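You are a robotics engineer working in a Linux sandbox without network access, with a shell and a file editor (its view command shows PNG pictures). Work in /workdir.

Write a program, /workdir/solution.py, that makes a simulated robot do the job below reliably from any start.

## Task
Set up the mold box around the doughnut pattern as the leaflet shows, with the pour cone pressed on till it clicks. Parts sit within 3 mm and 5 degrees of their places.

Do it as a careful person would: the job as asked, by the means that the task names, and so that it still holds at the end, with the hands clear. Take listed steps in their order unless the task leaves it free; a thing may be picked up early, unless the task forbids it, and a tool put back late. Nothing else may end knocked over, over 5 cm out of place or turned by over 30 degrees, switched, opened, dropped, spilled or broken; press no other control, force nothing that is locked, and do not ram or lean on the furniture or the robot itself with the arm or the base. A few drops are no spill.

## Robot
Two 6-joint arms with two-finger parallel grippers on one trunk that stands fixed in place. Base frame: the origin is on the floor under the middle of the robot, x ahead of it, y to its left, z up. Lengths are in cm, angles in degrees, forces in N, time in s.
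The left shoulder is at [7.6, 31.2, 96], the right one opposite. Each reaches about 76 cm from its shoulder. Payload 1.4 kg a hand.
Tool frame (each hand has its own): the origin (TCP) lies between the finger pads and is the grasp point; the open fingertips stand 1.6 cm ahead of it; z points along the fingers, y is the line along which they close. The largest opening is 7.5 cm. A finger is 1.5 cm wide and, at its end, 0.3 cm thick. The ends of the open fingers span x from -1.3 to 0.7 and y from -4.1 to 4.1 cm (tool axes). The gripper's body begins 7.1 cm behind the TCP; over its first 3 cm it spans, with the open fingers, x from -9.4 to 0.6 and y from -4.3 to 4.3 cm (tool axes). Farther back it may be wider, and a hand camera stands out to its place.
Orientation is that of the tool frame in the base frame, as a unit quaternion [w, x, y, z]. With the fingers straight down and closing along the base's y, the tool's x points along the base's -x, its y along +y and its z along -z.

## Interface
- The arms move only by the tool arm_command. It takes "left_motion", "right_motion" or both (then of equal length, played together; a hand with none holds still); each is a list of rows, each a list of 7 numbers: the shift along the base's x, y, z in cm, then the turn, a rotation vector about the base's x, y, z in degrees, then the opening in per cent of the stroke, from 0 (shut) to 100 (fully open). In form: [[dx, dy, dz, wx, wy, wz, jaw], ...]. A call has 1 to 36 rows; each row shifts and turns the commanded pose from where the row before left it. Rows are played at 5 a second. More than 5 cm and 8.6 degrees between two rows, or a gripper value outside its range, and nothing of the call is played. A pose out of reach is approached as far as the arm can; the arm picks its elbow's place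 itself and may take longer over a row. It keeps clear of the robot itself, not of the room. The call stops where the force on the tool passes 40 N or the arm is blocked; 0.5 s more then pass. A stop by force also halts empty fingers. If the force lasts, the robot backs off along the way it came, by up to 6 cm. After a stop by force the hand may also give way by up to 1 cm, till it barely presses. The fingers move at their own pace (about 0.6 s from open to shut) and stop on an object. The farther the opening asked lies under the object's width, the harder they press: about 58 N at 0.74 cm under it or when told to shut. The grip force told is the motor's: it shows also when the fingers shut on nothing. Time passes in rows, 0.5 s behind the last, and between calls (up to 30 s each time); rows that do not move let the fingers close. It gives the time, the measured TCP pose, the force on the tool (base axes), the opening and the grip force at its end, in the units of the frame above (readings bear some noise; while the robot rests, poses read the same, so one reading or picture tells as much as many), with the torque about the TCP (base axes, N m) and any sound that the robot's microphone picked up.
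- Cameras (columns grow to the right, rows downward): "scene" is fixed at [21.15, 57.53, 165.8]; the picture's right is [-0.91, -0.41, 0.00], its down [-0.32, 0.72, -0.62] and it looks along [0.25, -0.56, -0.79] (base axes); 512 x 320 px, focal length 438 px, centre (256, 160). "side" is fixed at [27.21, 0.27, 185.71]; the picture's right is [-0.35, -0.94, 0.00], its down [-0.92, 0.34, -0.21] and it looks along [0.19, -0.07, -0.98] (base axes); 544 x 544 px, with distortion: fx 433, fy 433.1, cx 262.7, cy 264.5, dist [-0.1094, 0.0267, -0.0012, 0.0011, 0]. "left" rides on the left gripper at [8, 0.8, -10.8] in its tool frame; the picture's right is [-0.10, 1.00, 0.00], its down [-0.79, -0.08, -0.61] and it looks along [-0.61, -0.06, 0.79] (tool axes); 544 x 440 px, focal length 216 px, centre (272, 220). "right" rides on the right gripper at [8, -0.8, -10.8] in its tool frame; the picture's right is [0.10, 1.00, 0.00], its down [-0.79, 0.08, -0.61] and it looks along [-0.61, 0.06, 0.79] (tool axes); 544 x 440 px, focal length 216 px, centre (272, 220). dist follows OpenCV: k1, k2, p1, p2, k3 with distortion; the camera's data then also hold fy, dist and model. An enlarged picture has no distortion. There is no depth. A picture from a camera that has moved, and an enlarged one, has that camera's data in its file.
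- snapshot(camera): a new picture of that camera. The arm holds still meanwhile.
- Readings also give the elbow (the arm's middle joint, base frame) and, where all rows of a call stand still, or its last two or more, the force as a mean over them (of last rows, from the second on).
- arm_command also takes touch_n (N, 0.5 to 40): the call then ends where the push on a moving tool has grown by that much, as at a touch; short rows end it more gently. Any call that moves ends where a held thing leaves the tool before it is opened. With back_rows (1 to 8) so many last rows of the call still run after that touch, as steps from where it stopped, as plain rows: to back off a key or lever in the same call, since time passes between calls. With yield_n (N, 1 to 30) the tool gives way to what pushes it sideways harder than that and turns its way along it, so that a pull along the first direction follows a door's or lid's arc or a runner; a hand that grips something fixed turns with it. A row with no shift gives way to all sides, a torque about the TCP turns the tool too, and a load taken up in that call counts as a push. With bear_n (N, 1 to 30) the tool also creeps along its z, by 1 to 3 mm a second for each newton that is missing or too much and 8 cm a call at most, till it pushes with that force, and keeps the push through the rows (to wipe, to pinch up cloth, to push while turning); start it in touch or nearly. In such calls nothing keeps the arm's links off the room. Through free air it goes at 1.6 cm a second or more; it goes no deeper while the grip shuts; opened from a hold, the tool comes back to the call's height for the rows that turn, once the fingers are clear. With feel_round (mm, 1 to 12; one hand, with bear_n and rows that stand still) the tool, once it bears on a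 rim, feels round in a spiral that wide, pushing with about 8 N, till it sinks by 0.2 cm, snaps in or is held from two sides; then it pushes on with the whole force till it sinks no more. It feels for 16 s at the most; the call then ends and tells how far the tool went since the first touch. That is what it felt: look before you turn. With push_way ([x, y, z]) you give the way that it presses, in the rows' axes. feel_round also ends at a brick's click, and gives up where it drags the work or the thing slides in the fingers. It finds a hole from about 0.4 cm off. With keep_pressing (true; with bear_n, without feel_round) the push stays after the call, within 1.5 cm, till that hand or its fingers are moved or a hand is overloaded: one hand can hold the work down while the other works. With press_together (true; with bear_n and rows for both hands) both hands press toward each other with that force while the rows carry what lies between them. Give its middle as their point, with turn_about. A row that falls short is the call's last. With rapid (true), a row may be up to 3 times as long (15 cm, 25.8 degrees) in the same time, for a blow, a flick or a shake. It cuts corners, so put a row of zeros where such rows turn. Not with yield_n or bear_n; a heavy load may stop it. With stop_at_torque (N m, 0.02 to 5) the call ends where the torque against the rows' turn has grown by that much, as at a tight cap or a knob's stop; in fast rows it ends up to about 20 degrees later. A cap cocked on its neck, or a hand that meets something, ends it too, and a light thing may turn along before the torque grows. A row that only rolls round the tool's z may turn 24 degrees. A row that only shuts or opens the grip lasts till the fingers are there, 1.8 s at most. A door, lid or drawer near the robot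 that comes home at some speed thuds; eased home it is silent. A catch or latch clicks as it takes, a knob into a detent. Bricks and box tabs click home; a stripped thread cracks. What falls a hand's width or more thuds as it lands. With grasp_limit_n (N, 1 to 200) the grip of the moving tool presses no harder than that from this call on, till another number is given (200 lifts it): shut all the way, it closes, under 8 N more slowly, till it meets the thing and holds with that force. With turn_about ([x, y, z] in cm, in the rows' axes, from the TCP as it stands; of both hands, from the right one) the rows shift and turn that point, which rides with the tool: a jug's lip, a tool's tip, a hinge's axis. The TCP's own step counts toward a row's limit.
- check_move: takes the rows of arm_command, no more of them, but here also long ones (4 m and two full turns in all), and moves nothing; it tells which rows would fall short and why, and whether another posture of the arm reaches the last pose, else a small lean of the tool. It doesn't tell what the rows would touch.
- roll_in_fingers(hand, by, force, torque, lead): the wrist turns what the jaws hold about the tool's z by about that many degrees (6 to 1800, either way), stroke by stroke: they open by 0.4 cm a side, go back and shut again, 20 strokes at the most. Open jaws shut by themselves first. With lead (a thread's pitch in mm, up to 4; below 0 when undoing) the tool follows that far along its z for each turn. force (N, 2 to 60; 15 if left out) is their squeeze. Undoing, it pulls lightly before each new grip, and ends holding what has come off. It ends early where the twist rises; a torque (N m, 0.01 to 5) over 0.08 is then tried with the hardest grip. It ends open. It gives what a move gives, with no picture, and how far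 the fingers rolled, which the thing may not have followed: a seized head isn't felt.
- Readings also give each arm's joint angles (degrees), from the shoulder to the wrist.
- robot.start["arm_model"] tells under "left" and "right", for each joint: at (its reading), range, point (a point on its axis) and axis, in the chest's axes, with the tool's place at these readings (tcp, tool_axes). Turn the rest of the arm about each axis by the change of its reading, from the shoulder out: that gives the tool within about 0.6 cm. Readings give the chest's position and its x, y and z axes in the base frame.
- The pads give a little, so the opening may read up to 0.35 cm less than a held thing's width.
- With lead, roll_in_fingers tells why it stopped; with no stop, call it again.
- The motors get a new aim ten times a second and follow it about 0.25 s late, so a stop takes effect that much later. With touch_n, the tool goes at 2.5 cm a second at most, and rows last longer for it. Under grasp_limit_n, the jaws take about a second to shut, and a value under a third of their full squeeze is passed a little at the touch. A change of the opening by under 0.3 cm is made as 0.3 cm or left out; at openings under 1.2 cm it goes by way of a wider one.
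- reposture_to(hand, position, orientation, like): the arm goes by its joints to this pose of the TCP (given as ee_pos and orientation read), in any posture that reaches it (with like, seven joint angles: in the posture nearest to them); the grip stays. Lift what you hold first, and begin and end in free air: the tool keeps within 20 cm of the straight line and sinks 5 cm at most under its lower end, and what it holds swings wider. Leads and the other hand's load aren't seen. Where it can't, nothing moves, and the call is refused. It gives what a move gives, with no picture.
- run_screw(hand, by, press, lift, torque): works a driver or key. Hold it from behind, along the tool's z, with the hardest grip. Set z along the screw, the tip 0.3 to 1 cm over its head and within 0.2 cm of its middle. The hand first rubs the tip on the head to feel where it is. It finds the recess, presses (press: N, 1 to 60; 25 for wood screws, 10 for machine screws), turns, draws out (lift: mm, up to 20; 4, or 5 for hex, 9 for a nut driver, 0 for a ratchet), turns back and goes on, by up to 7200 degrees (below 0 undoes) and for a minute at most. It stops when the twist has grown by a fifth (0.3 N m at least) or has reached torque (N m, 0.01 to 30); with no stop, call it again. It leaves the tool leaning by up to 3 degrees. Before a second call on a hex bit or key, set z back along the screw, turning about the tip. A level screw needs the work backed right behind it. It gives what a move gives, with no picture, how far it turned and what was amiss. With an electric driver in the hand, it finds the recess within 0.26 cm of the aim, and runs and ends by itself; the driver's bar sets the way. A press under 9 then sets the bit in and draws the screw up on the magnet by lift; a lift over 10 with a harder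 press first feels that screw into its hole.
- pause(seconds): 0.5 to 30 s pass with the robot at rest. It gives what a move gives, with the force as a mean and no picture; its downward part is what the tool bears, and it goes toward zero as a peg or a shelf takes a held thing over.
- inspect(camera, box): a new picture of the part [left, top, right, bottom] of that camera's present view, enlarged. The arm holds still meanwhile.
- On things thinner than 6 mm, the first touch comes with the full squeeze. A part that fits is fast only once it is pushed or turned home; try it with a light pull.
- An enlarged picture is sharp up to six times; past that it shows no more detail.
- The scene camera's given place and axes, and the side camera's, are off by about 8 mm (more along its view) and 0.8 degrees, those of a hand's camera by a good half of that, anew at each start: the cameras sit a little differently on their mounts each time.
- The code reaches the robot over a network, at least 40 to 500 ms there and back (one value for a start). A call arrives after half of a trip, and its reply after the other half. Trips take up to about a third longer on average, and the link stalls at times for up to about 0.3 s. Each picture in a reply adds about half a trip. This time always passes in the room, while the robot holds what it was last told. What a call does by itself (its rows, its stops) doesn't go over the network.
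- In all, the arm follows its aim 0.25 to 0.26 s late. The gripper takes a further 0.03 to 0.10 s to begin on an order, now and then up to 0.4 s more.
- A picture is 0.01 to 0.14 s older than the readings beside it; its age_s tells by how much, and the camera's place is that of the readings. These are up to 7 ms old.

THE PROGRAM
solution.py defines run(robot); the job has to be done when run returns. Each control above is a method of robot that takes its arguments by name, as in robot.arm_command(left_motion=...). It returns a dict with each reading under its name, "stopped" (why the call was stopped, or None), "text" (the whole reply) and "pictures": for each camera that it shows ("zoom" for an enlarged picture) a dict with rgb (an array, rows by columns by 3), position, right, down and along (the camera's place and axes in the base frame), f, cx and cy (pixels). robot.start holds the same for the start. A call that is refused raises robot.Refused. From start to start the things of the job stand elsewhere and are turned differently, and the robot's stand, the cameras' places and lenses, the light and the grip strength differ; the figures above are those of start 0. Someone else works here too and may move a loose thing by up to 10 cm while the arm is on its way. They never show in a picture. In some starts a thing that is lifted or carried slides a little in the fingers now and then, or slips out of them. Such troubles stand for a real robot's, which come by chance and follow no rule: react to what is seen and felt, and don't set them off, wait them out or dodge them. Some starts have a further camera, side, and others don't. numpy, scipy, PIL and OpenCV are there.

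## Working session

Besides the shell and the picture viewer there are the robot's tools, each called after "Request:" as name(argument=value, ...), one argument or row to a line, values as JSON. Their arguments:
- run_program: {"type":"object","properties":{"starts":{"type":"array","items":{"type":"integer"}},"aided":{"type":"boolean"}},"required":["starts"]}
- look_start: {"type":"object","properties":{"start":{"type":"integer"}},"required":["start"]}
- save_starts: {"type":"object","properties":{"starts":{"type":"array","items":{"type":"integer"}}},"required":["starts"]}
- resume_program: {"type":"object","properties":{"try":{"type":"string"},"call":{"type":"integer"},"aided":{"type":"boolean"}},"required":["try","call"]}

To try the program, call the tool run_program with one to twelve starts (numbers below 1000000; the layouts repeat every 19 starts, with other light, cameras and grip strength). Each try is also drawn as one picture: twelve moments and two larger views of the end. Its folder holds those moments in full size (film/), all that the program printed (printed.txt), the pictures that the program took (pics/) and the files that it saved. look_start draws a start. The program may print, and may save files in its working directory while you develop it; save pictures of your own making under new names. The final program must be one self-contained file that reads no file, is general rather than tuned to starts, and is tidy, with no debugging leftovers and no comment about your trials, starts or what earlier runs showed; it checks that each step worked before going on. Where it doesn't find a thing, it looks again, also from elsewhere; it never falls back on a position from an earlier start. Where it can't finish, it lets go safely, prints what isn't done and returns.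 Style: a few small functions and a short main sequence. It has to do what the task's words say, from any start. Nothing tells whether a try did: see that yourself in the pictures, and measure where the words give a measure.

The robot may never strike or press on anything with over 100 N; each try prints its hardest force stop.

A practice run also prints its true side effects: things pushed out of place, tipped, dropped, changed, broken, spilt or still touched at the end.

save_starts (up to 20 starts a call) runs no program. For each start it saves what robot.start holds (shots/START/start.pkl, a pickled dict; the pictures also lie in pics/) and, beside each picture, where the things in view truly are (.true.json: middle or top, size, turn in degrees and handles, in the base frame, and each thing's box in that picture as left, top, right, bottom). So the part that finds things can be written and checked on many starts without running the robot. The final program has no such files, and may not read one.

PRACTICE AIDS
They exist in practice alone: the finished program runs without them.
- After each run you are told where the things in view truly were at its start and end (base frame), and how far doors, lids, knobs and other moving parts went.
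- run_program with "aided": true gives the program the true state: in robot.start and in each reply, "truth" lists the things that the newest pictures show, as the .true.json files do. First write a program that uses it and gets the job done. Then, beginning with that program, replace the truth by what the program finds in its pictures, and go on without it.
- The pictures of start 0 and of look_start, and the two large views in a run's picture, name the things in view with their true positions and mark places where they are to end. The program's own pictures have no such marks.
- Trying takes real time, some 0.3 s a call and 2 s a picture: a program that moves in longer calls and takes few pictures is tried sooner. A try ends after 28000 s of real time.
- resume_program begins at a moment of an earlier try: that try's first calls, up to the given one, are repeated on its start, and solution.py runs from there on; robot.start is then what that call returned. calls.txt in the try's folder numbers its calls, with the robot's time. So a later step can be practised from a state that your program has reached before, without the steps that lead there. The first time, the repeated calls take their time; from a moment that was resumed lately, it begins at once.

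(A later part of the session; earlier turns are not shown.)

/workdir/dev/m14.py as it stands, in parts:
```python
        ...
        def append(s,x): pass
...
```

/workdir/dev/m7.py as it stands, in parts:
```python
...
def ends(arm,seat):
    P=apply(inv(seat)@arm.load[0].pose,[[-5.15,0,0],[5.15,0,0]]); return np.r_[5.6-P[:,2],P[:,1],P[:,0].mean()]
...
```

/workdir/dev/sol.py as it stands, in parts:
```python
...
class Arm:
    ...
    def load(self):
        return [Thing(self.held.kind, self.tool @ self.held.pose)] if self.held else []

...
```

```bash
cd /workdir/dev; cat src/20_shapes.py src/30_vision.py | cut -c1-100
```

```text
# ---------------------------------------------------------------- shapes (lists of convex solids)

class Solid:
    def __init__(self, corners):
        hull = ConvexHull(corners)
        self.corners = hull.points[hull.vertices]
        self.planes = np.unique(hull.equations.round(4), axis=0)


def box(xs, ys, zs):
    return Solid(list(itertools.product(xs, ys, zs)))


def lathe(*profile):
    angles = np.linspace(0, 2 * np.pi, 32, endpoint=False)
    return Solid([(r * np.cos(a), r * np.sin(a), z) for r, z in profile for a in angles])


def finger(side):
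    """Sections along a finger: z, its far and near edge in x, its thickness."""
    sections = [(1.6, -0.6, 0.62, 0.28), (0.0, -2.0, 0.66, 0.55), (-2.6, -4.4, 0.72, 1.2),
                (-5.4, -10.0, 0.9, 2.3), (-7.1, -10.0, 0.9, 2.3)]
    rings = [[(x, side * y, z) for x in (far, near) for y in (0, thick)]
             for z, far, near, thick in sections]
    return [Solid(a + b) for a, b in zip(rings, rings[1:])]


CORNERS = [(1, 1), (1, -1), (-1, 1), (-1, -1)]
SHAPES = {
    "doughnut": [lathe(*[(1.9 + 0.98 * np.sin(a), 0.95 - 0.95 * np.cos(a))
                         for a in np.linspace(0, np.pi, 11)])],
    "cone": [lathe((1.1, 0), (1.1, 1.3)), lathe((1.1, 1.3), (1.6, 2.5), (1.6, 3.6))],
    "post": [box((-0.5, 0.5), (-0.5, 0.5), (0.03, 6.96))]
            + [box((0.32 * i, 0.98 * i), (0.32 * j, 0.98 * j), (0.03, 6.96)) for i, j in CORNERS],
    "panel": [Solid([(i * x, j * 0.25, z) for i, j in CORNERS
                     for x, z in ((5.25, 0), (5.45, 0.2), (5.45, 5.4), (5.25, 5.6))])],
    "plate": [box((-8.5, 8.5), (-8.5, 8.5), (-0.001, 0))]
             + [box(SOCKET_OFFSET * i + SOCKET, SOCKET_OFFSET * j + SOCKET, (-0.001, 0))
                for i, j in CORNERS],
    "pin": [lathe((0.8, 0), (0.8, PIN_SHOULDER), (0.3, PIN_TIP))],
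    "rack": [box((-4.5, 4.5), (-7, 7), (0, RACK_TOP))],
    "clutter": [box((-0.6, 0.6), (-0.6, 0.6), (0, 3.3))],
    "left finger": finger(1),
    "right finger": finger(-1),
    "palm": [box((-10, 1), (-4.5, 4.5), (-16, -6.3))],
    "camera": [box((7.0, 10.6), (-2.2, 2.2), (-13.5, -10.0)), box((1, 7), (-1.3, 1.3), (-13, -11))],
    "slab": [box((-8.5, 8.5), (-8.5, 8.5), (-PLATE_TOP, 0))],
}


class Thing:
    """A shape at a pose. A part's origin is the middle of its underside; the plate's is on top."""

    def __init__(self, kind, frame, shape=None):
        self.kind, self.pose = kind, frame
        self.shape = SHAPES[kind] if shape is None else shape
        self.radius = max(norm(solid.corners, axis=1).max() for solid in self.shape)

    @property
    def place(self):
        return self.pose[:3, 3]

    @property
    def middle(self):
        return apply(self.pose, Z * HEIGHT.get(self.kind, 0) / 2)

    def moved(self, motion):
        return Thing(self.kind, motion @ self.pose, self.shape)

    def corners(self):
        return apply(self.pose, np.vstack([solid.corners for solid in self.shape]))

    def blocks(self, eye, points, margin=0.0, reach=1.0):
        """Which sight lines from the eye to the points (or reach times as far) hit this thing."""
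        inward = inv(self.pose)
        eye = apply(inward, eye)
        rays = apply(inward, points) - eye
        hit = np.zeros(len(rays), bool)
        for solid in self.shape:
            slope = rays @ solid.planes[:, :3].T + 1e-12
            cross = (margin - solid.planes[:, :3] @ eye - solid.planes[:, 3]) / slope
            enter = np.where(slope < 0, cross, 0).max(1)
            hit |= np.maximum(enter, 0) < np.where(slope > 0, cross, reach).min(1)
        return hit

    def distance(self, points):
        """A lower bound of the distance to the points; negative inside."""
        local = apply(inv(self.pose), points)
        return np.min([(local @ solid.planes[:, :3].T + solid.planes[:, 3]).max(-1)
                       for solid in self.shape], 0)


def gripper(tool, opening):
    return [Thing("left finger", tool @ pose(Y * opening / 2)),
            Thing("right finger", tool @ pose(-Y * opening / 2)), Thing("palm", tool)]


def upturned(part):
    """Whether a part has yet to be tipped over before it can be taken the right way up."""
    return tilt_of(part.pose) > {"doughnut": 60, "cone": 100}.get(part.kind, np.inf)


def width(held):
    """The extent along the fingers' closing line of a thing that is posed in the tool's frame."""
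    return np.ptp(held.corners()[:, 1])


def surface(shape, spacing):
    """Points that cover a shape: its solids' corners, and points on the lines between them."""
    points = []
    for solid in shape:
        corners = solid.corners[::max(1, len(solid.corners) // 16)]
        for a, b in itertools.combinations(corners, 2):
            points += list(np.linspace(a, b, int(norm(a - b) / spacing) + 2))
    points = np.array(points)
    return points[np.unique(np.rint(points / spacing), axis=0, return_index=True)[1]]


FINGER_POINTS = np.vstack([surface(finger(1)[:2], 0.45), surface(finger(1)[2:], 0.9)])
FINGER_POINTS[:, 2] = np.minimum(FINGER_POINTS[:, 2], 1.15)      # the very tips may touch things
BODY_POINTS = np.vstack([surface(SHAPES["palm"], 1.4), surface(SHAPES["camera"], 0.8) + 0.6 * X])
REAR_POINTS = np.vstack([solid.corners for solid in SHAPES["palm"] + SHAPES["camera"]]
                        + [box((-7.5, -1.5), (-3, 3), (-26, -20)).corners])


def hand_points(opening):
    left = FINGER_POINTS + Y * opening / 2
    return np.vstack([left, left * [1, -1, 1], BODY_POINTS])


# ---------------------------------------------------------------- pictures and outline fitting

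def ramp(value, low, high):
    return np.clip((value - low) / (high - low), 0, 1)


def likeness(kind, rgb):
    """How well colours, given relative to the table's grey, match a kind of thing (0 to 1)."""
    r, g, b = rgb[..., 0], rgb[..., 1], rgb[..., 2]

    def excess(one, other):
        return (one - other) / (one + other + 0.1)

    if kind in ("panel", "panels"):
        return ramp(excess(b, r), 0.08, 0.22)
    if kind == "post":
        return ramp(rgb.max(-1), 0.7, 0.35) * ramp(excess(b, r), 0.3, 0.15)
    if kind == "fingertips":
        return ramp(rgb.max(-1), 0.9, 0.5)
    if kind == "cone":
        return ramp(excess(r, b), 0.12, 0.3) * ramp(excess(g, b), 0.03, 0.12)
    if kind == "icing":
        return ramp(excess(r, g), 0.06, 0.14) * ramp(excess(b, g), 0.0, 0.05)
    return ramp(excess(r, np.minimum(g, b)), 0.07, 0.18)


def sample(image, pixels):
    flat = pixels.reshape(len(pixels), -1, 2).astype(np.float32)
    values = cv2.remap(image, flat[..., 0], flat[..., 1], cv2.INTER_LINEAR,
                       borderMode=cv2.BORDER_REPLICATE)
    return values.reshape(pixels.shape[:-1] + image.shape[2:])


def camera_of(data):
    camera = pose(data["position"])
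    axes = np.c_[data["right"], data["down"], data["along"]]
    camera[:3, :3] = Rotation.from_matrix(axes).as_matrix()
    return camera


class Picture:
    """A picture with its colours relative to the table's grey and the camera's believed pose."""

    def __init__(self, data, camera, grey, hand):
        self.rgb = data["rgb"].astype(np.float32) / np.float32(grey)
        self.size = np.array(self.rgb.shape[1::-1])
        self.focal = data["f"]
        self.centre = np.array([data["cx"], data["cy"]]) - 0.5
        self.data, self.camera, self.hand = data, camera, hand

    @property
    def eye(self):
        return self.camera[:3, 3]

    def project(self, points):
        seen = apply(inv(self.camera), points)
        return seen[..., :2] / np.maximum(seen[..., 2:], 0.01) * self.focal + self.centre

    def contains(self, pixels):
        return ((pixels > 3) & (pixels < self.size - 4)).all(-1)


def solid_outline(picture, corners):
    """Points along a convex solid's silhouette, with their outward normals in the picture."""
    depth = apply(inv(picture.camera), corners)[:, 2] - 1
    ahead = depth > 0
    if ahead.sum() < 2:
        return np.zeros((0, 3)), np.zeros((0, 2))
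    share = (depth[ahead, None] / (depth[ahead, None] - depth[~ahead]))[..., None]
    cuts = corners[ahead, None] * (1 - share) + corners[~ahead] * share
    corners = np.vstack([corners[ahead], cuts.reshape(-1, 3)])
    ring = corners[cv2.convexHull(np.float32(picture.project(corners)), returnPoints=False)[:, 0]]
    edges = np.roll(ring, -1, 0) - ring
    lengths = norm(edges, axis=1) + 1e-9
    ends = np.cumsum(lengths)
    step = 3 * norm(ring.mean(0) - picture.eye) / picture.focal
    along = np.arange(step / 2, ends[-1], step)
    k = np.searchsorted(ends, along)
    points = ring[k] + edges[k] * (1 - (ends[k] - along) / lengths[k])[:, None]
    ways = picture.project(ring[k] + edges[k]) - picture.project(ring[k])
    return points, ways[:, ::-1] * [1, -1] / (norm(ways, axis=1)[:, None] + 1e-9)


def faces_toward(solid, eye):
    """The corners of those faces of a solid that the eye sees at more than a grazing angle."""
    faces = [(plane[:3], solid.corners[np.abs(solid.corners @ plane[:3] + plane[3]) < 0.01])
             for plane in solid.planes]
    return [face for normal, face in faces
            if (eye - face.mean(0)) @ normal > 0.16 * norm(eye - face.mean(0))]


def outline(picture, thing, others):
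    """The stretches of a thing's silhouette that the picture can show.

    A panel mirrors the room when it is seen edge on, so it is outlined face by face.
    """
    solids = [solid.corners for solid in thing.shape]
    if thing.kind == "panel":
        solids = faces_toward(thing.shape[0], apply(inv(thing.pose), picture.eye)) or solids
    pieces = [solid_outline(picture, apply(thing.pose, corners)) for corners in solids]
    points, normals = (np.vstack(part) for part in zip(*pieces))
    keep = picture.contains(picture.project(points))
    points, normals = points[keep], normals[keep]
    keep = np.ones(len(points), bool)
    if thing.kind not in ("plate", "panel"):
        pixel = (points - picture.eye) @ picture.camera[:3, 2:3] / picture.focal
        outside = points + 1.5 * pixel * normals @ picture.camera[:3, :2].T
        keep = ~thing.blocks(picture.eye, outside, reach=9)
    for other in others:
        merges = other.kind == thing.kind == "post"          # black shows no edge before black
        keep &= ~other.blocks(picture.eye, points, margin=0.12, reach=9 if merges else 1)
    return points[keep], normals[keep]


def edge_evidence(picture, kinds, pixels, normals, span):
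    """Offsets across the outline, and how much each looks like the thing's edge at each point."""
    step = max(0.5, span / 12)
    offsets = np.arange(-round(span / step) - 4, round(span / step) + 5) * step
    image = cv2.GaussianBlur(picture.rgb, (0, 0), max(0.6, 0.7 * step))
    line = pixels[:, None] + offsets[:, None] * normals[:, None]
    sideways = (normals[:, ::-1] * [-1, 1])[:, None]
    colours = np.mean([sample(image, line + k * sideways) for k in (-1.2, 0, 1.2)], 0)
    contrast = norm(colours[:, 5:-3] - colours[:, 3:-5], axis=2)
    for kind in set(kinds) - {"plate"}:
        match = likeness(kind, colours[kinds == kind])
        inside, outside = match[:, :-8], match[:, 8:] * (0.4 if kind == "panel" else 1)
        contrast[kinds == kind] *= 0.5 * np.clip(inside - outside, 0, 1)
    return offsets[4:-4], contrast


def importance(slopes, spread):
    """Weights, 1 on average, that favour the few points which alone pin some movement down."""
    lever = (slopes @ inv(slopes.T @ slopes + np.diag(spread ** -2.0)) * slopes).sum(1)
    return 0.5 + 0.5 * lever / lever.mean()


def best_shift(offsets, contrast, slopes, here, spread):
    """Random search for the pose change that lays most of the outline on edges."""
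    merit = contrast / (contrast + max(0.04, np.median(contrast.max(1))))
    merit *= importance(slopes, spread)[:, None]
    span, rows = offsets[-1], np.arange(len(merit))
    stiffness = np.diag(spread ** -2.0) + slopes.T @ slopes / len(merit) * (2.5 / span) ** 2
    root = np.linalg.cholesky(inv(stiffness))
    random = np.random.default_rng(0)
    best = np.zeros((1, 7))
    for width in (1, 0.4, 0.25, 0.15, 0.1):
        trials = best[np.arange(900) % len(best)] + width * random.normal(size=(900, 7)) @ root.T
        trials = np.vstack([best, trials])
        cells = np.rint((trials @ slopes.T + span) / (offsets[1] - offsets[0])).astype(int)
        inside = (cells >= 0) & (cells < len(offsets))
        score = (merit[rows, np.clip(cells, 0, len(offsets) - 1)] * inside).mean(1)
        score -= 0.004 * (((here + trials) / spread) ** 2).sum(1)
        best = trials[np.argsort(-score)[:12]]
    return best[0]


def nearest_shift(offsets, contrast, slopes, here, spread):
    """Robust least squares on the nearest edges; also gives which points found one."""
    span, rows = offsets[-1], np.arange(len(contrast))
    k = np.argmax((contrast * np.exp(-0.5 * (offsets / span) ** 2))[:, 1:-1], 1) + 1
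    before, peak, after = (contrast[rows, k + i] for i in (-1, 0, 1))
    bend = np.minimum(before - 2 * peak + after, -1e-9)
    goal = offsets[k] + 0.5 * (offsets[1] - offsets[0]) * np.clip((before - after) / bend, -1, 1)
    strength, step = ramp(peak, 0.012, 0.04) * importance(slopes, spread), np.zeros(7)
    for scale in (0.6, 0.4, 0.25, 0.25):
        weight = strength / (1 + ((goal - slopes @ step) / (scale * span)) ** 2) ** 2
        weight *= min(0.5, 25 / len(weight))
        step = np.linalg.solve(slopes.T @ (slopes * weight[:, None]) + np.diag(spread ** -2.0),
                               slopes.T @ (weight * goal) - here / spread ** 2)
    return step, strength * (np.abs(goal - slopes @ step) < 1.5)


def fit(picture, thing, spread, others=(), span=12, pivot=None, riders=()):
    """Moves a copy of the thing till its outline, and its riders', lie on the picture's edges.

    spread holds the likely shifts and turns about the pivot's axes (the thing's own if left out).
    The outline may also swell or shrink a little, as blur and glare make it do.
    The copy's support is the share of the visible outline that was found, its count the points.
    """
    pivot = thing.pose if pivot is None else pivot
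    spread, here, found = np.r_[spread, 1.5], np.zeros(7), np.zeros(1)

    def motion(x):
        return pivot @ pose(x[:3], x[3:6]) @ inv(pivot)

    for span in [span / 2 ** k for k in range(5) if span / 2 ** k > 4] + [4, 3, 2.5]:
        group = [each.moved(motion(here)) for each in (thing, *riders)]
        lines = [outline(picture, each, [*others, *(rest for rest in group if rest is not each)])
                 for each in group]
        points, normals = (np.vstack(part) for part in zip(*lines))
        if len(points) < 12:
            found = np.zeros(1)
            break
        pixels, own = picture.project(points), apply(inv(motion(here)), points)
        slopes = np.array([((picture.project(apply(motion(here + nudge), own)) - pixels)
                            * normals).sum(1) / 0.001 for nudge in 0.001 * np.eye(7)]).T
        slopes[:, 6] = 1
        kinds = np.repeat([each.kind for each in group], [len(line[0]) for line in lines])
        evidence = edge_evidence(picture, kinds, pixels + here[6] * normals, normals, span)
        if span > 4:
            step = best_shift(*evidence, slopes, here, spread)
        else:
            step, found = nearest_shift(*evidence, slopes, here, spread)
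        here = here + step
    result = thing.moved(motion(here))
    result.support, result.count = found.mean(), found.sum()
    return result


def best_fit(picture, thing, spread, others, pivot=None):
    """A fit that is tried with an ever wider search till nearly all of the outline is found."""
    fits = []
    for span, share in ((16, 0.4), (40, 1), (80, 1.6)):
        fits.append(fit(picture, thing, np.multiply(spread, share), others, span, pivot))
        if fits[-1].support > 0.95:
            break
    return max(fits, key=lambda found: found.support - 0.03 * fits.index(found))
```

Request:
run_program(
  starts=[129,130,131,132,133,134,135,136,137,138,139,140],
)

```text
start 129: the program ran to its end; ended at 1327 s after 526 calls; force stops 0; side effects: none; picture: runs/070_start129/film.png
truly, at the start (base frame, cm): doughnut pattern middle [55.5, -23.9, 74.9], turned 28.0 degrees; corner post middle [67.5, 9.5, 77.5], turned 147.0 degrees; corner post middle [48.3, -11.1, 77.5], turned 7.0 degrees; corner post middle [34.7, -10.6, 77.5], turned 40.0 degrees; corner post middle [47.8, -4.2, 77.5], turned 97.0 degrees; mold panel middle [55.2, 38.3, 77.3], turned -36.0 degrees; mold panel middle [53.1, 35.4, 77.3], turned -36.0 degrees; mold panel middle [51.0, 32.5, 77.3], turned -36.0 degrees; mold panel middle [48.9, 29.6, 77.3], turned -36.0 degrees; pour cone middle [68.8, -12.4, 75.8], turned -64.0 degrees; letter c block middle [41.8, -38.5, 75.6], turned -90.0 degrees; letter a block middle [41.8, -31.0, 75.6], turned -90.0 degrees; letter t block middle [50.3, -38.5, 75.6], turned -90.0 degrees; letter m block middle [50.3, -31.0, 75.6], turned -90.0 degrees; printing bed middle [50.8, -60.0, 75.9], turned -90.0 degrees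; display sign middle [49.8, 66.2, 83.5], turned 180.0 degrees
truly, at the end (base frame, cm): doughnut pattern middle [52.9, 10.5, 77.1], turned 78.0 degrees; corner post middle [58.8, 16.5, 78.3], turned -180.0 degrees; corner post middle [58.8, 4.5, 78.3], turned 89.0 degrees; corner post middle [46.8, 16.5, 78.3], turned 90.0 degrees; corner post middle [46.8, 4.5, 78.3], turned 91.0 degrees; mold panel middle [58.8, 10.5, 79.0], turned -90.0 degrees; mold panel middle [46.8, 10.6, 79.0], turned -90.0 degrees; mold panel middle [52.8, 16.5, 79.0], turned -1.0 degrees; mold panel middle [52.8, 4.5, 79.0], turned 0.0 degrees; pour cone middle [52.8, 10.5, 79.8], turned -32.0 degrees; letter c block middle [41.8, -38.5, 75.6], turned -90.0 degrees; letter a block middle [41.8, -31.0, 75.6], turned -90.0 degrees; letter t block middle [50.3, -38.5, 75.6], turned -90.0 degrees; slotted block middle [52.4, 34.4, 74.8], turned -125.0 degrees; letter m block middle [50.3, -31.0, 75.6], turned -90.0 degrees; display sign middle [49.8, 66.2, 83.5], turned 180.0 degrees
The mold box is set up.

start 130: the program ran to its end; ended at 1442 s after 548 calls; force stops 0; side effects: none; picture: runs/070_start130/film.png
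truly, at the start (base frame, cm): doughnut pattern middle [37.1, 16.8, 74.9], turned 125.0 degrees; corner post middle [54.3, -29.4, 77.5], turned 135.0 degrees; corner post middle [55.1, -19.3, 77.5], turned -149.0 degrees; corner post middle [40.0, -13.2, 77.5], turned -172.0 degrees; corner post middle [42.3, -27.7, 77.5], turned -50.0 degrees; mold panel middle [55.8, 25.9, 77.3], turned 11.0 degrees; mold panel middle [56.5, 22.3, 77.3], turned 11.0 degrees; mold panel middle [57.2, 18.8, 77.3], turned 11.0 degrees; mold panel middle [57.9, 15.3, 77.3], turned 11.0 degrees; pour cone middle [40.2, -22.6, 75.8], turned -91.0 degrees; mold base middle [47.8, 0.5, 76.5], turned -90.0 degrees; letter a block middle [36.8, -41.0, 75.6], turned -90.0 degrees; slotted block middle [56.8, 20.6, 74.8], turned -79.0 degrees; letter m block middle [45.3, -41.0, 75.6], turned -90.0 degrees; leaflet middle [70.9, -10.5, 87.3], turned -90.0 degrees; letter c block middle [36.8, -48.5, 75.6], turned -90.0 degrees
truly, at the end (base frame, cm): doughnut pattern middle [47.7, 0.5, 77.1], turned 111.0 degrees; corner post middle [53.8, -5.6, 78.3], turned 180.0 degrees; corner post middle [41.8, -5.5, 78.3], turned -180.0 degrees; corner post middle [41.8, 6.5, 78.3], turned -180.0 degrees; corner post middle [53.8, 6.4, 78.3], turned -90.0 degrees; mold panel middle [53.8, 0.4, 79.0], turned -90.0 degrees; mold panel middle [41.9, 0.4, 79.0], turned -90.0 degrees; mold panel middle [47.9, 6.5, 79.0], turned -1.0 degrees; mold panel middle [47.9, -5.6, 79.0], turned 0.0 degrees; pour cone middle [47.8, 0.5, 79.8], turned 17.0 degrees; display sign middle [44.8, 56.2, 83.5], turned 180.0 degrees; letter a block middle [36.8, -41.0, 75.6], turned -90.0 degrees; letter c block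 middle [36.8, -48.5, 75.6], turned -90.0 degrees; letter m block middle [45.3, -41.0, 75.6], turned -90.0 degrees; letter t block middle [45.3, -48.5, 75.6], turned -90.0 degrees; sign rest middle [44.8, 56.5, 75.0], turned -90.0 degrees
The mold box is set up.

start 131: the program ran to its end; ended at 2429 s after 834 calls; force stops 0; side effects: none; picture: runs/070_start131/film.png
truly, at the start (base frame, cm): doughnut pattern middle [50.2, -15.2, 74.9], turned -172.0 degrees; corner post middle [66.6, 2.5, 77.5], turned 157.0 degrees; corner post middle [63.1, 17.6, 77.5], turned 38.0 degrees; corner post middle [43.2, -15.4, 77.5], turned -112.0 degrees; corner post middle [40.1, -21.3, 77.5], turned 128.0 degrees; mold panel middle [49.2, 30.5, 77.3], turned 29.0 degrees; mold panel middle [50.9, 27.4, 77.3], turned 29.0 degrees; mold panel middle [52.6, 24.2, 77.3], turned 29.0 degrees; mold panel middle [54.4, 21.1, 77.3], turned 29.0 degrees; pour cone middle [58.2, -15.4, 75.8], turned -82.0 degrees; letter c block middle [41.8, -43.5, 75.6], turned -90.0 degrees; letter a block middle [41.8, -36.0, 75.6], turned -90.0 degrees; display sign middle [49.8, 61.2, 83.5], turned 180.0 degrees; letter t block middle [50.3, -43.5, 75.6], turned -90.0 degrees; letter m block middle [50.3, -36.0, 75.6], turned -90.0 degrees; tube lid middle [40.8, 71.0, 74.7], turned 180.0 degrees
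truly, at the end (base frame, cm): doughnut pattern middle [52.7, 5.5, 77.1], turned -135.0 degrees; corner post middle [46.8, -0.5, 78.3], turned 90.0 degrees; corner post middle [46.8, 11.5, 78.3], turned 90.0 degrees; corner post middle [58.8, -0.6, 78.3], turned -90.0 degrees; corner post middle [58.8, 11.4, 78.3], turned 180.0 degrees; mold panel middle [52.7, -0.5, 79.0], turned 0.0 degrees; mold panel middle [46.8, 5.6, 79.0], turned -90.0 degrees; mold panel middle [52.9, 11.5, 79.0], turned -1.0 degrees; mold panel middle [58.8, 5.4, 79.0], turned 90.0 degrees; pour cone middle [52.8, 5.5, 79.8], turned -65.0 degrees; letter c block middle [41.8, -43.5, 75.6], turned -90.0 degrees; letter a block middle [41.8, -36.0, 75.6], turned -90.0 degrees; letter t block middle [50.3, -43.5, 75.6], turned -90.0 degrees; letter m block middle [50.3, -36.0, 75.6], turned -90.0 degrees; display sign middle [49.8, 61.2, 83.5], turned 180.0 degrees; slotted block middle [51.7, 25.9, 74.8], turned -61.0 degrees
Setback: the doughnut slipped out of the fingers.
Setback: the doughnut is not where it was.
Setback: the post has swung too far in the fingers.
The mold box is set up.

start 132: the program ran to its end; ended at 1909 s after 698 calls; force stops 0; side effects: none; picture: runs/070_start132/film.png
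truly, at the start (base frame, cm): doughnut pattern middle [52.0, -24.3, 74.9], turned -37.0 degrees; corner post middle [40.4, -13.7, 77.5], turned -158.0 degrees; corner post middle [42.2, -36.2, 77.5], turned 147.0 degrees; corner post middle [64.0, 4.5, 77.5], turned -20.0 degrees; corner post middle [65.2, -37.3, 77.5], turned -82.0 degrees; mold panel middle [54.1, 16.9, 77.3], turned 6.0 degrees; mold panel middle [54.5, 13.3, 77.3], turned 6.0 degrees; mold panel middle [54.9, 9.7, 77.3], turned 6.0 degrees; mold panel middle [55.3, 6.1, 77.3], turned 6.0 degrees; pour cone middle [51.9, -37.8, 75.8], turned -100.0 degrees; display sign middle [54.8, 46.2, 83.5], turned 180.0 degrees; tube lid middle [45.8, 56.0, 74.7], turned 180.0 degrees; sign rest middle [54.8, 46.5, 75.0], turned -90.0 degrees; tube lid middle [54.6, 56.0, 74.7], turned 180.0 degrees; ballast weight middle [45.8, 65.0, 75.4], turned 180.0 degrees; mold base middle [57.8, -9.5, 76.5], turned -90.0 degrees
truly, at the end (base frame, cm): doughnut pattern middle [57.9, -9.6, 77.1], turned -4.0 degrees; corner post middle [63.8, -3.6, 78.3], turned 180.0 degrees; corner post middle [51.8, -15.5, 78.3], turned 180.0 degrees; corner post middle [51.8, -3.5, 78.3], turned 0.0 degrees; corner post middle [63.8, -15.6, 78.3], turned -90.0 degrees; mold panel middle [57.9, -3.5, 79.0], turned 0.0 degrees; mold panel middle [63.8, -9.6, 79.0], turned 89.0 degrees; mold panel middle [57.8, -15.5, 79.0], turned 0.0 degrees; mold panel middle [51.9, -9.4, 79.0], turned 90.0 degrees; pour cone middle [57.8, -9.5, 79.8], turned -78.0 degrees; display sign middle [54.8, 46.2, 83.5], turned 180.0 degrees; tube lid middle [45.8, 56.0, 74.7], turned 180.0 degrees; letter a block middle [46.8, -51.0, 75.6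], turned -90.0 degrees; sign rest middle [54.8, 46.5, 75.0], turned -90.0 degrees; ballast weight middle [45.8, 65.0, 75.4], turned 180.0 degrees; letter c block middle [46.8, -58.5, 75.6], turned -90.0 degrees
Setback: the doughnut slipped out of the fingers.
Setback: the cone is not where it was.
The mold box is set up.

start 133: the program ran to its end; ended at 1521 s after 583 calls; force stops 0; side effects: none; picture: runs/070_start133/film.png
truly, at the start (base frame, cm): doughnut pattern middle [42.8, -25.4, 74.9], turned 26.0 degrees; corner post middle [49.6, 17.4, 77.5], turned -23.0 degrees; corner post middle [66.3, 2.7, 77.5], turned -17.0 degrees; corner post middle [55.7, -13.7, 77.5], turned 31.0 degrees; corner post middle [45.2, -13.8, 77.5], turned -169.0 degrees; mold panel middle [59.6, 33.8, 77.3], turned -23.0 degrees; mold panel middle [58.2, 30.5, 77.3], turned -23.0 degrees; mold panel middle [56.8, 27.2, 77.3], turned -23.0 degrees; mold panel middle [55.4, 23.9, 77.3], turned -23.0 degrees; pour cone middle [46.2, -7.9, 75.8], turned 124.0 degrees; letter c block middle [41.8, -43.5, 75.6], turned -90.0 degrees; letter a block middle [41.8, -36.0, 75.6], turned -90.0 degrees; display sign middle [49.8, 61.2, 83.5], turned 180.0 degrees; letter t block middle [50.3, -43.5, 75.6], turned -90.0 degrees; letter m block middle [50.3, -36.0, 75.6], turned -90.0 degrees; tube lid middle [40.8, 71.0, 74.7], turned 180.0 degrees
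truly, at the end (base frame, cm): doughnut pattern middle [52.9, 5.5, 77.1], turned 54.0 degrees; corner post middle [58.8, 11.4, 78.3], turned 0.0 degrees; corner post middle [46.8, -0.5, 78.3], turned -90.0 degrees; corner post middle [58.8, -0.6, 78.3], turned 0.0 degrees; corner post middle [46.8, 11.5, 78.3], turned -180.0 degrees; mold panel middle [52.9, -0.5, 79.0], turned 0.0 degrees; mold panel middle [46.8, 5.4, 79.0], turned -90.0 degrees; mold panel middle [52.9, 11.5, 79.0], turned -1.0 degrees; mold panel middle [58.9, 5.4, 79.0], turned -90.0 degrees; pour cone middle [52.8, 5.5, 79.8], turned 157.0 degrees; letter c block middle [41.8, -43.5, 75.6], turned -90.0 degrees; letter a block middle [41.8, -36.0, 75.6], turned -90.0 degrees; display sign middle [49.8, 61.2, 83.5], turned 180.0 degrees; letter t block middle [50.3, -43.5, 75.6], turned -90.0 degrees; letter m block middle [50.3, -36.0, 75.6], turned -90.0 degrees; sign rest middle [49.8, 61.5, 75.0], turned -90.0 degrees
The mold box is set up.

start 134: the program ran to its end; ended at 3356 s after 1142 calls; force stops 0; side effects: none; picture: runs/070_start134/film.png
truly, at the start (base frame, cm): doughnut pattern middle [40.6, -13.9, 74.9], turned 172.0 degrees; corner post middle [55.5, -11.6, 77.5], turned 19.0 degrees; corner post middle [46.8, 13.9, 77.5], turned -45.0 degrees; corner post middle [48.4, -33.2, 77.5], turned 8.0 degrees; corner post middle [33.9, -27.9, 77.5], turned -176.0 degrees; mold panel middle [56.1, 24.6, 77.3], turned 6.0 degrees; mold panel middle [56.5, 21.0, 77.3], turned 6.0 degrees; mold panel middle [56.9, 17.5, 77.3], turned 6.0 degrees; mold panel middle [57.3, 13.9, 77.3], turned 6.0 degrees; pour cone middle [38.5, -32.7, 75.8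], turned -54.0 degrees; display sign middle [44.8, 56.2, 83.5], turned 180.0 degrees; sign rest middle [44.8, 56.5, 75.0], turned -90.0 degrees; tube lid middle [35.8, 66.0, 74.7], turned 180.0 degrees; mold base middle [47.8, 0.5, 76.5], turned -90.0 degrees; tube lid middle [44.6, 66.0, 74.7], turned 180.0 degrees; letter a block middle [36.8, -41.0, 75.6], turned -90.0 degrees
truly, at the end (base frame, cm): doughnut pattern middle [48.0, 0.5, 77.1], turned 175.0 degrees; corner post middle [53.8, -5.5, 78.3], turned 0.0 degrees; corner post middle [41.8, -5.5, 78.3], turned -91.0 degrees; corner post middle [41.8, 6.5, 78.3], turned 0.0 degrees; corner post middle [53.8, 6.5, 78.3], turned 90.0 degrees; mold panel middle [53.8, 0.4, 79.0], turned -90.0 degrees; mold panel middle [41.9, 0.6, 79.0], turned -90.0 degrees; mold panel middle [47.9, 6.4, 79.0], turned 0.0 degrees; mold panel middle [47.8, -5.5, 79.0], turned 0.0 degrees; pour cone middle [47.8, 0.5, 79.8], turned -170.0 degrees; display sign middle [44.8, 56.2, 83.5], turned 180.0 degrees; letter a block middle [37.3, -42.0, 75.6], turned -88.0 degrees; letter c block middle [36.8, -48.5, 75.6], turned -90.0 degrees; letter m block middle [45.3, -41.0, 75.6], turned -90.0 degrees; letter t block middle [45.3, -48.5, 75.6], turned -90.0 degrees; sign rest middle [44.8, 56.5, 75.0], turned -90.0 degrees
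Setback: the cone slipped out of the fingers.
Setback: the cone slipped out of the fingers.
Setback: no cone was found.
Setback: no cone was found.
Setback: the post slipped out of the fingers.
Setback: the post is out of reach.
The mold box is set up.

start 135: the program ran to its end; ended at 1631 s after 581 calls; force stops 0; side effects: none; picture: runs/070_start135/film.png
truly, at the start (base frame, cm): doughnut pattern middle [42.0, -29.6, 74.9], turned 135.0 degrees; corner post middle [51.9, -33.7, 77.5], turned 177.0 degrees; corner post middle [37.6, -38.8, 77.5], turned -33.0 degrees; corner post middle [32.7, -15.4, 77.5], turned 12.0 degrees; corner post middle [46.7, -41.2, 77.5], turned -86.0 degrees; mold panel middle [57.7, 17.6, 77.3], turned -30.0 degrees; mold panel middle [56.0, 14.5, 77.3], turned -30.0 degrees; mold panel middle [54.2, 11.4, 77.3], turned -30.0 degrees; mold panel middle [52.4, 8.2, 77.3], turned -30.0 degrees; pour cone middle [64.0, -33.5, 75.8], turned -81.0 degrees; display sign middle [44.8, 46.2, 83.5], turned 180.0 degrees; sign rest middle [44.8, 46.5, 75.0], turned -90.0 degrees; tube lid middle [35.8, 56.0, 74.7], turned 180.0 degrees; letter a block middle [36.8, -51.0, 75.6], turned -90.0 degrees; tube lid middle [44.6, 56.0, 74.7], turned 180.0 degrees; letter m block middle [45.3, -51.0, 75.6], turned -90.0 degrees
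truly, at the end (base frame, cm): doughnut pattern middle [47.9, -9.4, 77.1], turned 165.0 degrees; corner post middle [53.8, -15.5, 78.3], turned 180.0 degrees; corner post middle [53.8, -3.5, 78.3], turned 0.0 degrees; corner post middle [41.8, -3.5, 78.3], turned 90.0 degrees; corner post middle [41.8, -15.5, 78.3], turned -90.0 degrees; mold panel middle [47.9, -3.5, 79.0], turned -1.0 degrees; mold panel middle [41.8, -9.4, 79.0], turned -90.0 degrees; mold panel middle [47.9, -15.6, 79.0], turned 0.0 degrees; mold panel middle [53.8, -9.4, 79.0], turned -90.0 degrees; pour cone middle [47.8, -9.5, 79.8], turned -22.0 degrees; display sign middle [44.8, 46.2, 83.5], turned 180.0 degrees; letter a block middle [36.8, -51.0, 75.6], turned -90.0 degrees; letter m block middle [45.3, -51.0, 75.6], turned -90.0 degrees; letter c block middle [36.8, -58.5, 75.6], turned -90.0 degrees; sign rest middle [44.8, 46.5, 75.0], turned -90.0 degrees; letter t block middle [45.3, -58.5, 75.6], turned -90.0 degrees
Setback: the panel was not seen in its seat.
The mold box is set up.

start 136: the program ran to its end; ended at 1823 s after 605 calls; force stops 0; side effects: none; picture: runs/070_start136/film.png
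truly, at the start (base frame, cm): doughnut pattern middle [40.2, -33.2, 74.9], turned 97.0 degrees; corner post middle [36.5, -12.5, 77.5], turned 146.0 degrees; corner post middle [50.8, -23.2, 77.5], turned 47.0 degrees; corner post middle [44.3, -13.5, 77.5], turned 179.0 degrees; corner post middle [50.4, -31.8, 77.5], turned -25.0 degrees; mold panel middle [51.7, 27.4, 77.3], turned 12.0 degrees; mold panel middle [52.4, 23.9, 77.3], turned 12.0 degrees; mold panel middle [53.2, 20.4, 77.3], turned 12.0 degrees; mold panel middle [53.9, 16.9, 77.3], turned 12.0 degrees; pour cone middle [56.8, -28.2, 75.8], turned -119.0 degrees; letter c block middle [36.8, -48.5, 75.6], turned -90.0 degrees; letter a block middle [36.8, -41.0, 75.6], turned -90.0 degrees; display sign middle [44.8, 56.2, 83.5], turned 180.0 degrees; letter t block middle [45.3, -48.5, 75.6], turned -90.0 degrees; letter m block middle [45.3, -41.0, 75.6], turned -90.0 degrees; sign rest middle [44.8, 56.5, 75.0], turned -90.0 degrees
truly, at the end (base frame, cm): doughnut pattern middle [47.9, 0.5, 77.1], turned 152.0 degrees; corner post middle [41.8, -5.5, 78.3], turned 180.0 degrees; corner post middle [41.8, 6.5, 78.3], turned 90.0 degrees; corner post middle [53.8, 6.5, 78.3], turned 180.0 degrees; corner post middle [53.8, -5.5, 78.3], turned 0.0 degrees; mold panel middle [53.8, 0.6, 79.0], turned -90.0 degrees; mold panel middle [47.9, -5.5, 79.0], turned 0.0 degrees; mold panel middle [41.9, 0.5, 79.0], turned -90.0 degrees; mold panel middle [47.8, 6.5, 79.0], turned -1.0 degrees; pour cone middle [47.8, 0.5, 79.8], turned -79.0 degrees; letter a block middle [36.8, -41.0, 75.6], turned -90.0 degrees; letter c block middle [36.8, -48.5, 75.6], turned -90.0 degrees; letter m block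 middle [45.3, -41.0, 75.6], turned -90.0 degrees; display sign middle [44.8, 56.2, 83.5], turned 180.0 degrees; letter t block middle [45.3, -48.5, 75.6], turned -90.0 degrees; brass thumb nut middle [53.8, -46.0, 74.7], turned 180.0 degrees
Setback: the post slipped out of the fingers.
The mold box is set up.

start 137: the program ran to its end; ended at 1654 s after 621 calls; force stops 0; side effects: none; picture: runs/070_start137/film.png
truly, at the start (base frame, cm): doughnut pattern middle [53.5, -26.9, 74.9], turned -166.0 degrees; corner post middle [34.9, -34.7, 77.5], turned 20.0 degrees; corner post middle [60.4, -15.1, 77.5], turned -76.0 degrees; corner post middle [28.8, -11.1, 77.5], turned -155.0 degrees; corner post middle [49.7, -40.7, 77.5], turned 60.0 degrees; mold panel middle [56.6, 17.0, 77.3], turned -15.0 degrees; mold panel middle [55.6, 13.5, 77.3], turned -15.0 degrees; mold panel middle [54.7, 10.0, 77.3], turned -15.0 degrees; mold panel middle [53.7, 6.5, 77.3], turned -15.0 degrees; pour cone middle [42.5, -23.8, 75.8], turned 61.0 degrees; display sign middle [44.8, 46.2, 83.5], turned 180.0 degrees; tube lid middle [35.8, 56.0, 74.7], turned 180.0 degrees; sign rest middle [44.8, 46.5, 75.0], turned -90.0 degrees; tube lid middle [44.6, 56.0, 74.7], turned 180.0 degrees; mold base middle [47.8, -9.5, 76.5], turned -90.0 degrees; ballast weight middle [35.8, 65.0, 75.4], turned 180.0 degrees
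truly, at the end (base frame, cm): doughnut pattern middle [47.9, -9.4, 77.1], turned -136.0 degrees; corner post middle [53.8, -15.5, 78.3], turned 90.0 degrees; corner post middle [53.8, -3.5, 78.3], turned -90.0 degrees; corner post middle [41.8, -15.5, 78.3], turned -90.0 degrees; corner post middle [41.8, -3.5, 78.3], turned 90.0 degrees; mold panel middle [47.9, -15.6, 79.0], turned 0.0 degrees; mold panel middle [47.9, -3.5, 79.0], turned 0.0 degrees; mold panel middle [41.9, -9.6, 79.0], turned -90.0 degrees; mold panel middle [53.8, -9.4, 79.0], turned 90.0 degrees; pour cone middle [47.8, -9.5, 79.8], turned 74.0 degrees; display sign middle [44.8, 46.2, 83.5], turned 180.0 degrees; letter a block middle [36.8, -51.0, 75.6], turned -90.0 degrees; tube lid middle [35.8, 56.0, 74.7], turned 180.0 degrees; sign rest middle [44.8, 46.5, 75.0], turned -90.0 degrees; letter m block middle [45.3, -51.0, 75.6], turned -90.0 degrees; letter c block middle [36.8, -58.5, 75.6], turned -90.0 degrees
Setback: the panel was not seen in its seat.
The mold box is set up.

start 138: the program ran to its end; ended at 1341 s after 499 calls; force stops 0; side effects: none; picture: runs/070_start138/film.png
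truly, at the start (base frame, cm): doughnut pattern middle [37.6, -14.9, 74.9], turned 162.0 degrees; corner post middle [57.3, -29.2, 77.5], turned -46.0 degrees; corner post middle [60.7, -3.4, 77.5], turned 61.0 degrees; corner post middle [44.5, -26.1, 77.5], turned -128.0 degrees; corner post middle [46.2, -12.4, 77.5], turned -135.0 degrees; mold panel middle [58.9, 26.4, 77.3], turned -14.0 degrees; mold panel middle [58.0, 22.9, 77.3], turned -14.0 degrees; mold panel middle [57.1, 19.4, 77.3], turned -14.0 degrees; mold panel middle [56.3, 15.9, 77.3], turned -14.0 degrees; pour cone middle [46.2, -18.6, 75.8], turned 137.0 degrees; letter c block middle [36.8, -48.5, 75.6], turned -90.0 degrees; letter a block middle [36.8, -41.0, 75.6], turned -90.0 degrees; display sign middle [44.8, 56.2, 83.5], turned 180.0 degrees; letter t block middle [45.3, -48.5, 75.6], turned -90.0 degrees; letter m block middle [45.3, -41.0, 75.6], turned -90.0 degrees; sign rest middle [44.8, 56.5, 75.0], turned -90.0 degrees
truly, at the end (base frame, cm): doughnut pattern middle [47.7, 0.4, 77.1], turned 179.0 degrees; corner post middle [53.8, -5.5, 78.3], turned -90.0 degrees; corner post middle [41.8, -5.5, 78.3], turned 0.0 degrees; corner post middle [41.8, 6.5, 78.3], turned -90.0 degrees; corner post middle [53.8, 6.5, 78.3], turned -91.0 degrees; mold panel middle [41.8, 0.5, 79.0], turned -90.0 degrees; mold panel middle [47.8, 6.5, 79.0], turned -1.0 degrees; mold panel middle [53.8, 0.6, 79.0], turned -90.0 degrees; mold panel middle [47.9, -5.6, 79.0], turned 0.0 degrees; pour cone middle [47.8, 0.5, 79.8], turned 94.0 degrees; display sign middle [44.8, 56.2, 83.5], turned 180.0 degrees; letter a block middle [36.8, -41.0, 75.6], turned -90.0 degrees; letter c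 block middle [36.8, -48.5, 75.6], turned -90.0 degrees; letter m block middle [45.3, -41.0, 75.6], turned -90.0 degrees; sign rest middle [44.8, 56.5, 75.0], turned -90.0 degrees; letter t block middle [45.3, -48.5, 75.6], turned -90.0 degrees
The mold box is set up.

start 139: the program ran to its end; ended at 1741 s after 601 calls; force stops 0; side effects: none; picture: runs/070_start139/film.png
truly, at the start (base frame, cm): doughnut pattern middle [37.0, -8.7, 74.9], turned 12.0 degrees; corner post middle [70.8, 4.4, 77.5], turned -114.0 degrees; corner post middle [60.3, -26.2, 77.5], turned -176.0 degrees; corner post middle [46.0, -23.0, 77.5], turned 17.0 degrees; corner post middle [52.9, -18.6, 77.5], turned 67.0 degrees; mold panel middle [46.0, 24.0, 77.3], turned 33.0 degrees; mold panel middle [47.9, 21.0, 77.3], turned 33.0 degrees; mold panel middle [49.9, 17.9, 77.3], turned 33.0 degrees; mold panel middle [51.8, 14.9, 77.3], turned 33.0 degrees; pour cone middle [45.3, -12.0, 75.8], turned 102.0 degrees; letter a block middle [46.8, -41.0, 75.6], turned -90.0 degrees; display sign middle [54.8, 56.2, 83.5], turned 180.0 degrees; letter m block middle [55.3, -41.0, 75.6], turned -90.0 degrees; letter c block middle [46.8, -48.5, 75.6], turned -90.0 degrees; mold base middle [57.8, 0.5, 76.5], turned -90.0 degrees; tube lid middle [45.8, 66.0, 74.7], turned 180.0 degrees
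truly, at the end (base frame, cm): doughnut pattern middle [57.8, 0.4, 77.1], turned 4.0 degrees; corner post middle [63.8, 6.4, 78.3], turned -90.0 degrees; corner post middle [51.8, -5.5, 78.3], turned 180.0 degrees; corner post middle [51.8, 6.5, 78.3], turned 0.0 degrees; corner post middle [63.8, -5.6, 78.3], turned 90.0 degrees; mold panel middle [51.9, 0.6, 79.0], turned -90.0 degrees; mold panel middle [57.9, 6.5, 79.0], turned -1.0 degrees; mold panel middle [63.8, 0.4, 79.0], turned 90.0 degrees; mold panel middle [57.9, -5.6, 79.0], turned 0.0 degrees; pour cone middle [57.8, 0.5, 79.8], turned 107.0 degrees; display sign middle [54.8, 56.2, 83.5], turned 180.0 degrees; letter a block middle [46.8, -41.0, 75.6], turned -90.0 degrees; letter c block middle [46.8, -48.5, 75.6], turned -90.0 degrees; sign rest middle [54.8, 56.5, 75.0], turned -90.0 degrees; tube lid middle [45.8, 66.0, 74.7], turned 180.0 degrees; slotted block middle [48.9, 19.5, 74.8], turned -58.0 degrees
Setback: the panel was not seen in its seat.
The mold box is set up.

start 140: the program ran to its end; ended at 1277 s after 506 calls; force stops 0; side effects: none; picture: runs/070_start140/film.png
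truly, at the start (base frame, cm): doughnut pattern middle [28.5, -23.8, 74.9], turned -69.0 degrees; corner post middle [39.9, -16.7, 77.5], turned 50.0 degrees; corner post middle [35.2, -22.4, 77.5], turned -127.0 degrees; corner post middle [43.3, -23.1, 77.5], turned 12.0 degrees; corner post middle [40.5, -12.4, 77.5], turned -95.0 degrees; mold panel middle [33.9, 31.0, 77.3], turned 27.0 degrees; mold panel middle [35.5, 27.8, 77.3], turned 27.0 degrees; mold panel middle [37.1, 24.6, 77.3], turned 27.0 degrees; mold panel middle [38.8, 21.4, 77.3], turned 27.0 degrees; pour cone middle [53.1, -19.6, 75.8], turned 56.0 degrees; letter c block middle [36.8, -43.5, 75.6], turned -90.0 degrees; letter a block middle [36.8, -36.0, 75.6], turned -90.0 degrees; slotted block middle [36.3, 26.2, 74.8], turned -63.0 degrees; mold base middle [47.8, 5.5, 76.5], turned -90.0 degrees; letter t block middle [45.3, -43.5, 75.6], turned -90.0 degrees; letter m block middle [45.3, -36.0, 75.6], turned -90.0 degrees
truly, at the end (base frame, cm): doughnut pattern middle [47.9, 5.6, 77.1], turned -88.0 degrees; corner post middle [41.8, 11.5, 78.3], turned 90.0 degrees; corner post middle [53.8, -0.5, 78.3], turned -90.0 degrees; corner post middle [41.8, -0.5, 78.3], turned 0.0 degrees; corner post middle [53.8, 11.5, 78.3], turned 0.0 degrees; mold panel middle [53.8, 5.6, 79.0], turned -90.0 degrees; mold panel middle [47.9, -0.5, 79.0], turned 0.0 degrees; mold panel middle [41.7, 5.6, 79.0], turned -90.0 degrees; mold panel middle [47.9, 11.5, 79.0], turned -1.0 degrees; pour cone middle [47.8, 5.5, 79.8], turned 85.0 degrees; letter c block middle [36.8, -43.5, 75.6], turned -90.0 degrees; letter a block middle [36.8, -36.0, 75.6], turned -90.0 degrees; letter t block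 middle [45.3, -43.5, 75.6], turned -90.0 degrees; letter m block middle [45.3, -36.0, 75.6], turned -90.0 degrees; slotted block middle [36.5, 25.9, 74.8], turned -62.0 degrees; display sign middle [44.8, 61.2, 83.5], turned 180.0 degrees
The mold box is set up.
```

```bash
cd /workdir; cmp solution.py dev/final_a.py && echo same; ls runs/070_start134; for s in $(seq 129 140); do d=runs/070_start$s; echo "== $s: $(cat $d/printed.txt | tr '\n' ' ' | cut -c1-330)"; done; grep -rl "truly" runs/070_start134 | head
```

```text
same
calls.txt
film
film.png
pics
printed.txt
solution.py
== 129: The mold box is set up. 
== 130: The mold box is set up. 
== 131: Setback: the doughnut slipped out of the fingers. Setback: the doughnut is not where it was. Setback: the post has swung too far in the fingers. The mold box is set up. 
== 132: Setback: the doughnut slipped out of the fingers. Setback: the cone is not where it was. The mold box is set up. 
== 133: The mold box is set up. 
== 134: Setback: the cone slipped out of the fingers. Setback: the cone slipped out of the fingers. Setback: no cone was found. Setback: no cone was found. Setback: the post slipped out of the fingers. Setback: the post is out of reach. The mold box is set up. 
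== 135: Setback: the panel was not seen in its seat. The mold box is set up. 
== 136: Setback: the post slipped out of the fingers. The mold box is set up. 
== 137: Setback: the panel was not seen in its seat. The mold box is set up. 
== 138: The mold box is set up. 
== 139: Setback: the panel was not seen in its seat. The mold box is set up. 
== 140: The mold box is set up. 
runs/070_start134/solution.py
```

View /workdir/runs/070_start134/film.png

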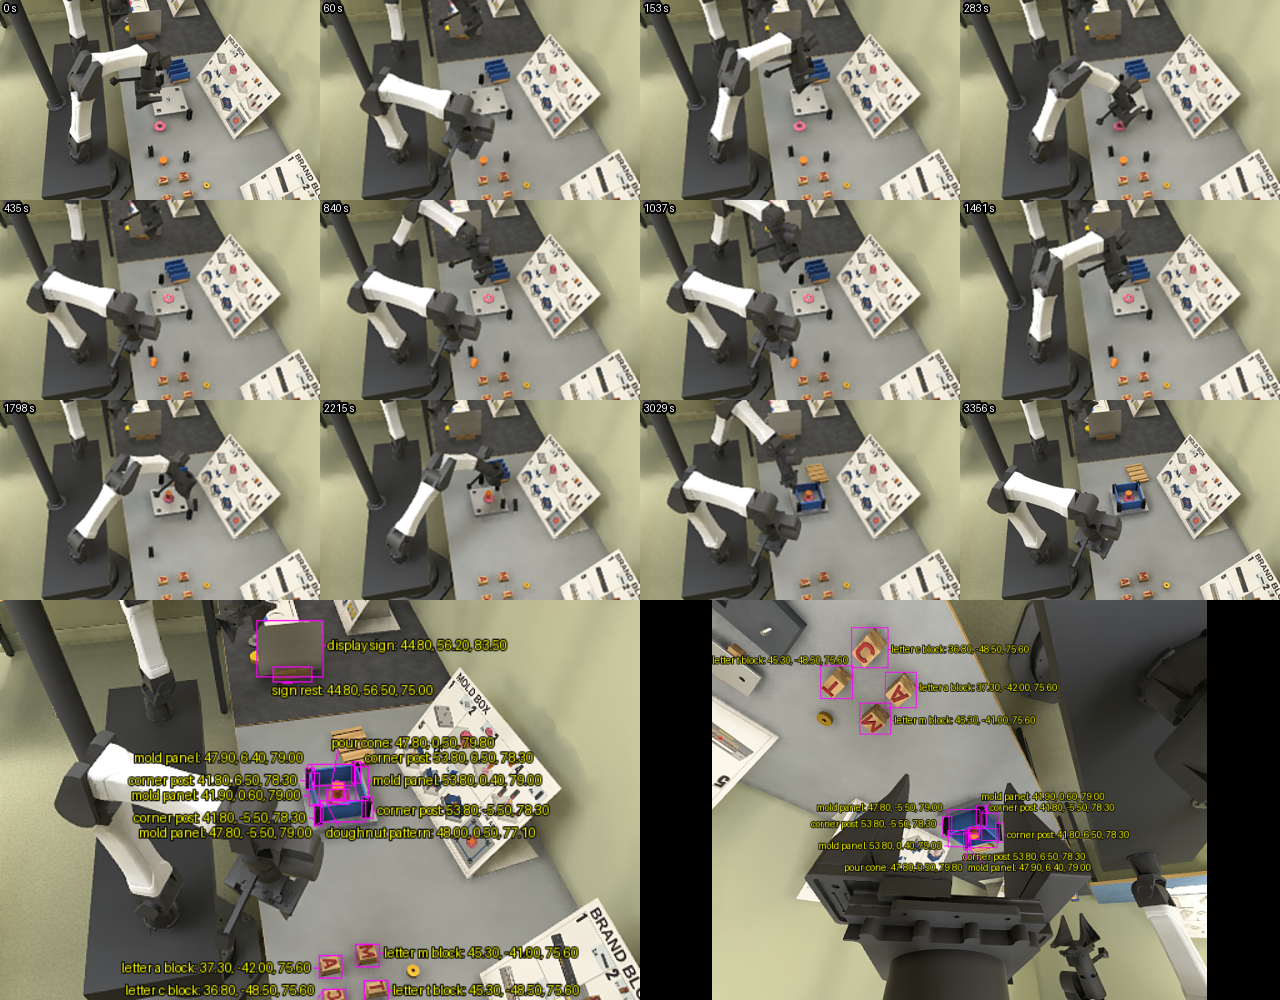

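```bash
cd /workdir; ls runs/070_start131/film; python3 - <<'E'
import glob,os,json,cv2,numpy as np
P={0:(52.8,5.5),15:(52.8,10.5),16:(47.8,.5),17:(52.8,5.5),18:(57.8,-9.5),1:(47.8,.5),2:(47.8,-9.5),3:(47.8,.5),4:(47.8,-9.5),5:(47.8,.5),6:(57.8,.5),7:(47.8,5.5)}
tiles=[]
for s in range(129,141):
    fs=sorted(glob.glob(f'runs/070_start{s}/pics/*.png'),key=lambda f:int(os.path.basename(f).split('_')[0]))
    fs=[f for f in fs if f.endswith(('left.png','right.png'))][-8:]
    best=None
    for f in fs:
        d=json.load(open(f[:-4]+'.json')); d=d.get('camera',d) if isinstance(d.get('camera',None),dict) else d
        v=np.array([*P[s%19],78.5])-d['position']; x,y,z=(v@d[k] for k in('right','down','along'))
        u,w=272+216*x/z,220+216*y/z
        score=-v[2]/np.linalg.norm(v)-(w>250)
        if z>0 and (best is None or score>best[0]): best=(score,f,u,w,z)
    _,f,u,w,z=best; r=int(216*13/z); im=cv2.copyMakeBorder(cv2.imread(f),300,300,300,300,0)
    t=cv2.resize(im[int(w)+300-r:int(w)+300+r,int(u)+300-r:int(u)+300+r],(380,380),interpolation=cv2.INTER_CUBIC)
    cv2.putText(t,str(s),(5,25),0,.9,(0,255,255),2); tiles.append(t)
cv2.imwrite('pics/ends.png',np.vstack([np.hstack(tiles[i:i+4]) for i in(0,4,8)]))
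E
```

```text
00_0s.png
01_56s.png
02_113s.png
03_208s.png
04_355s.png
05_546s.png
06_823s.png
07_1033s.png
08_1273s.png
09_1677s.png
10_2064s.png
11_2429s.png
```

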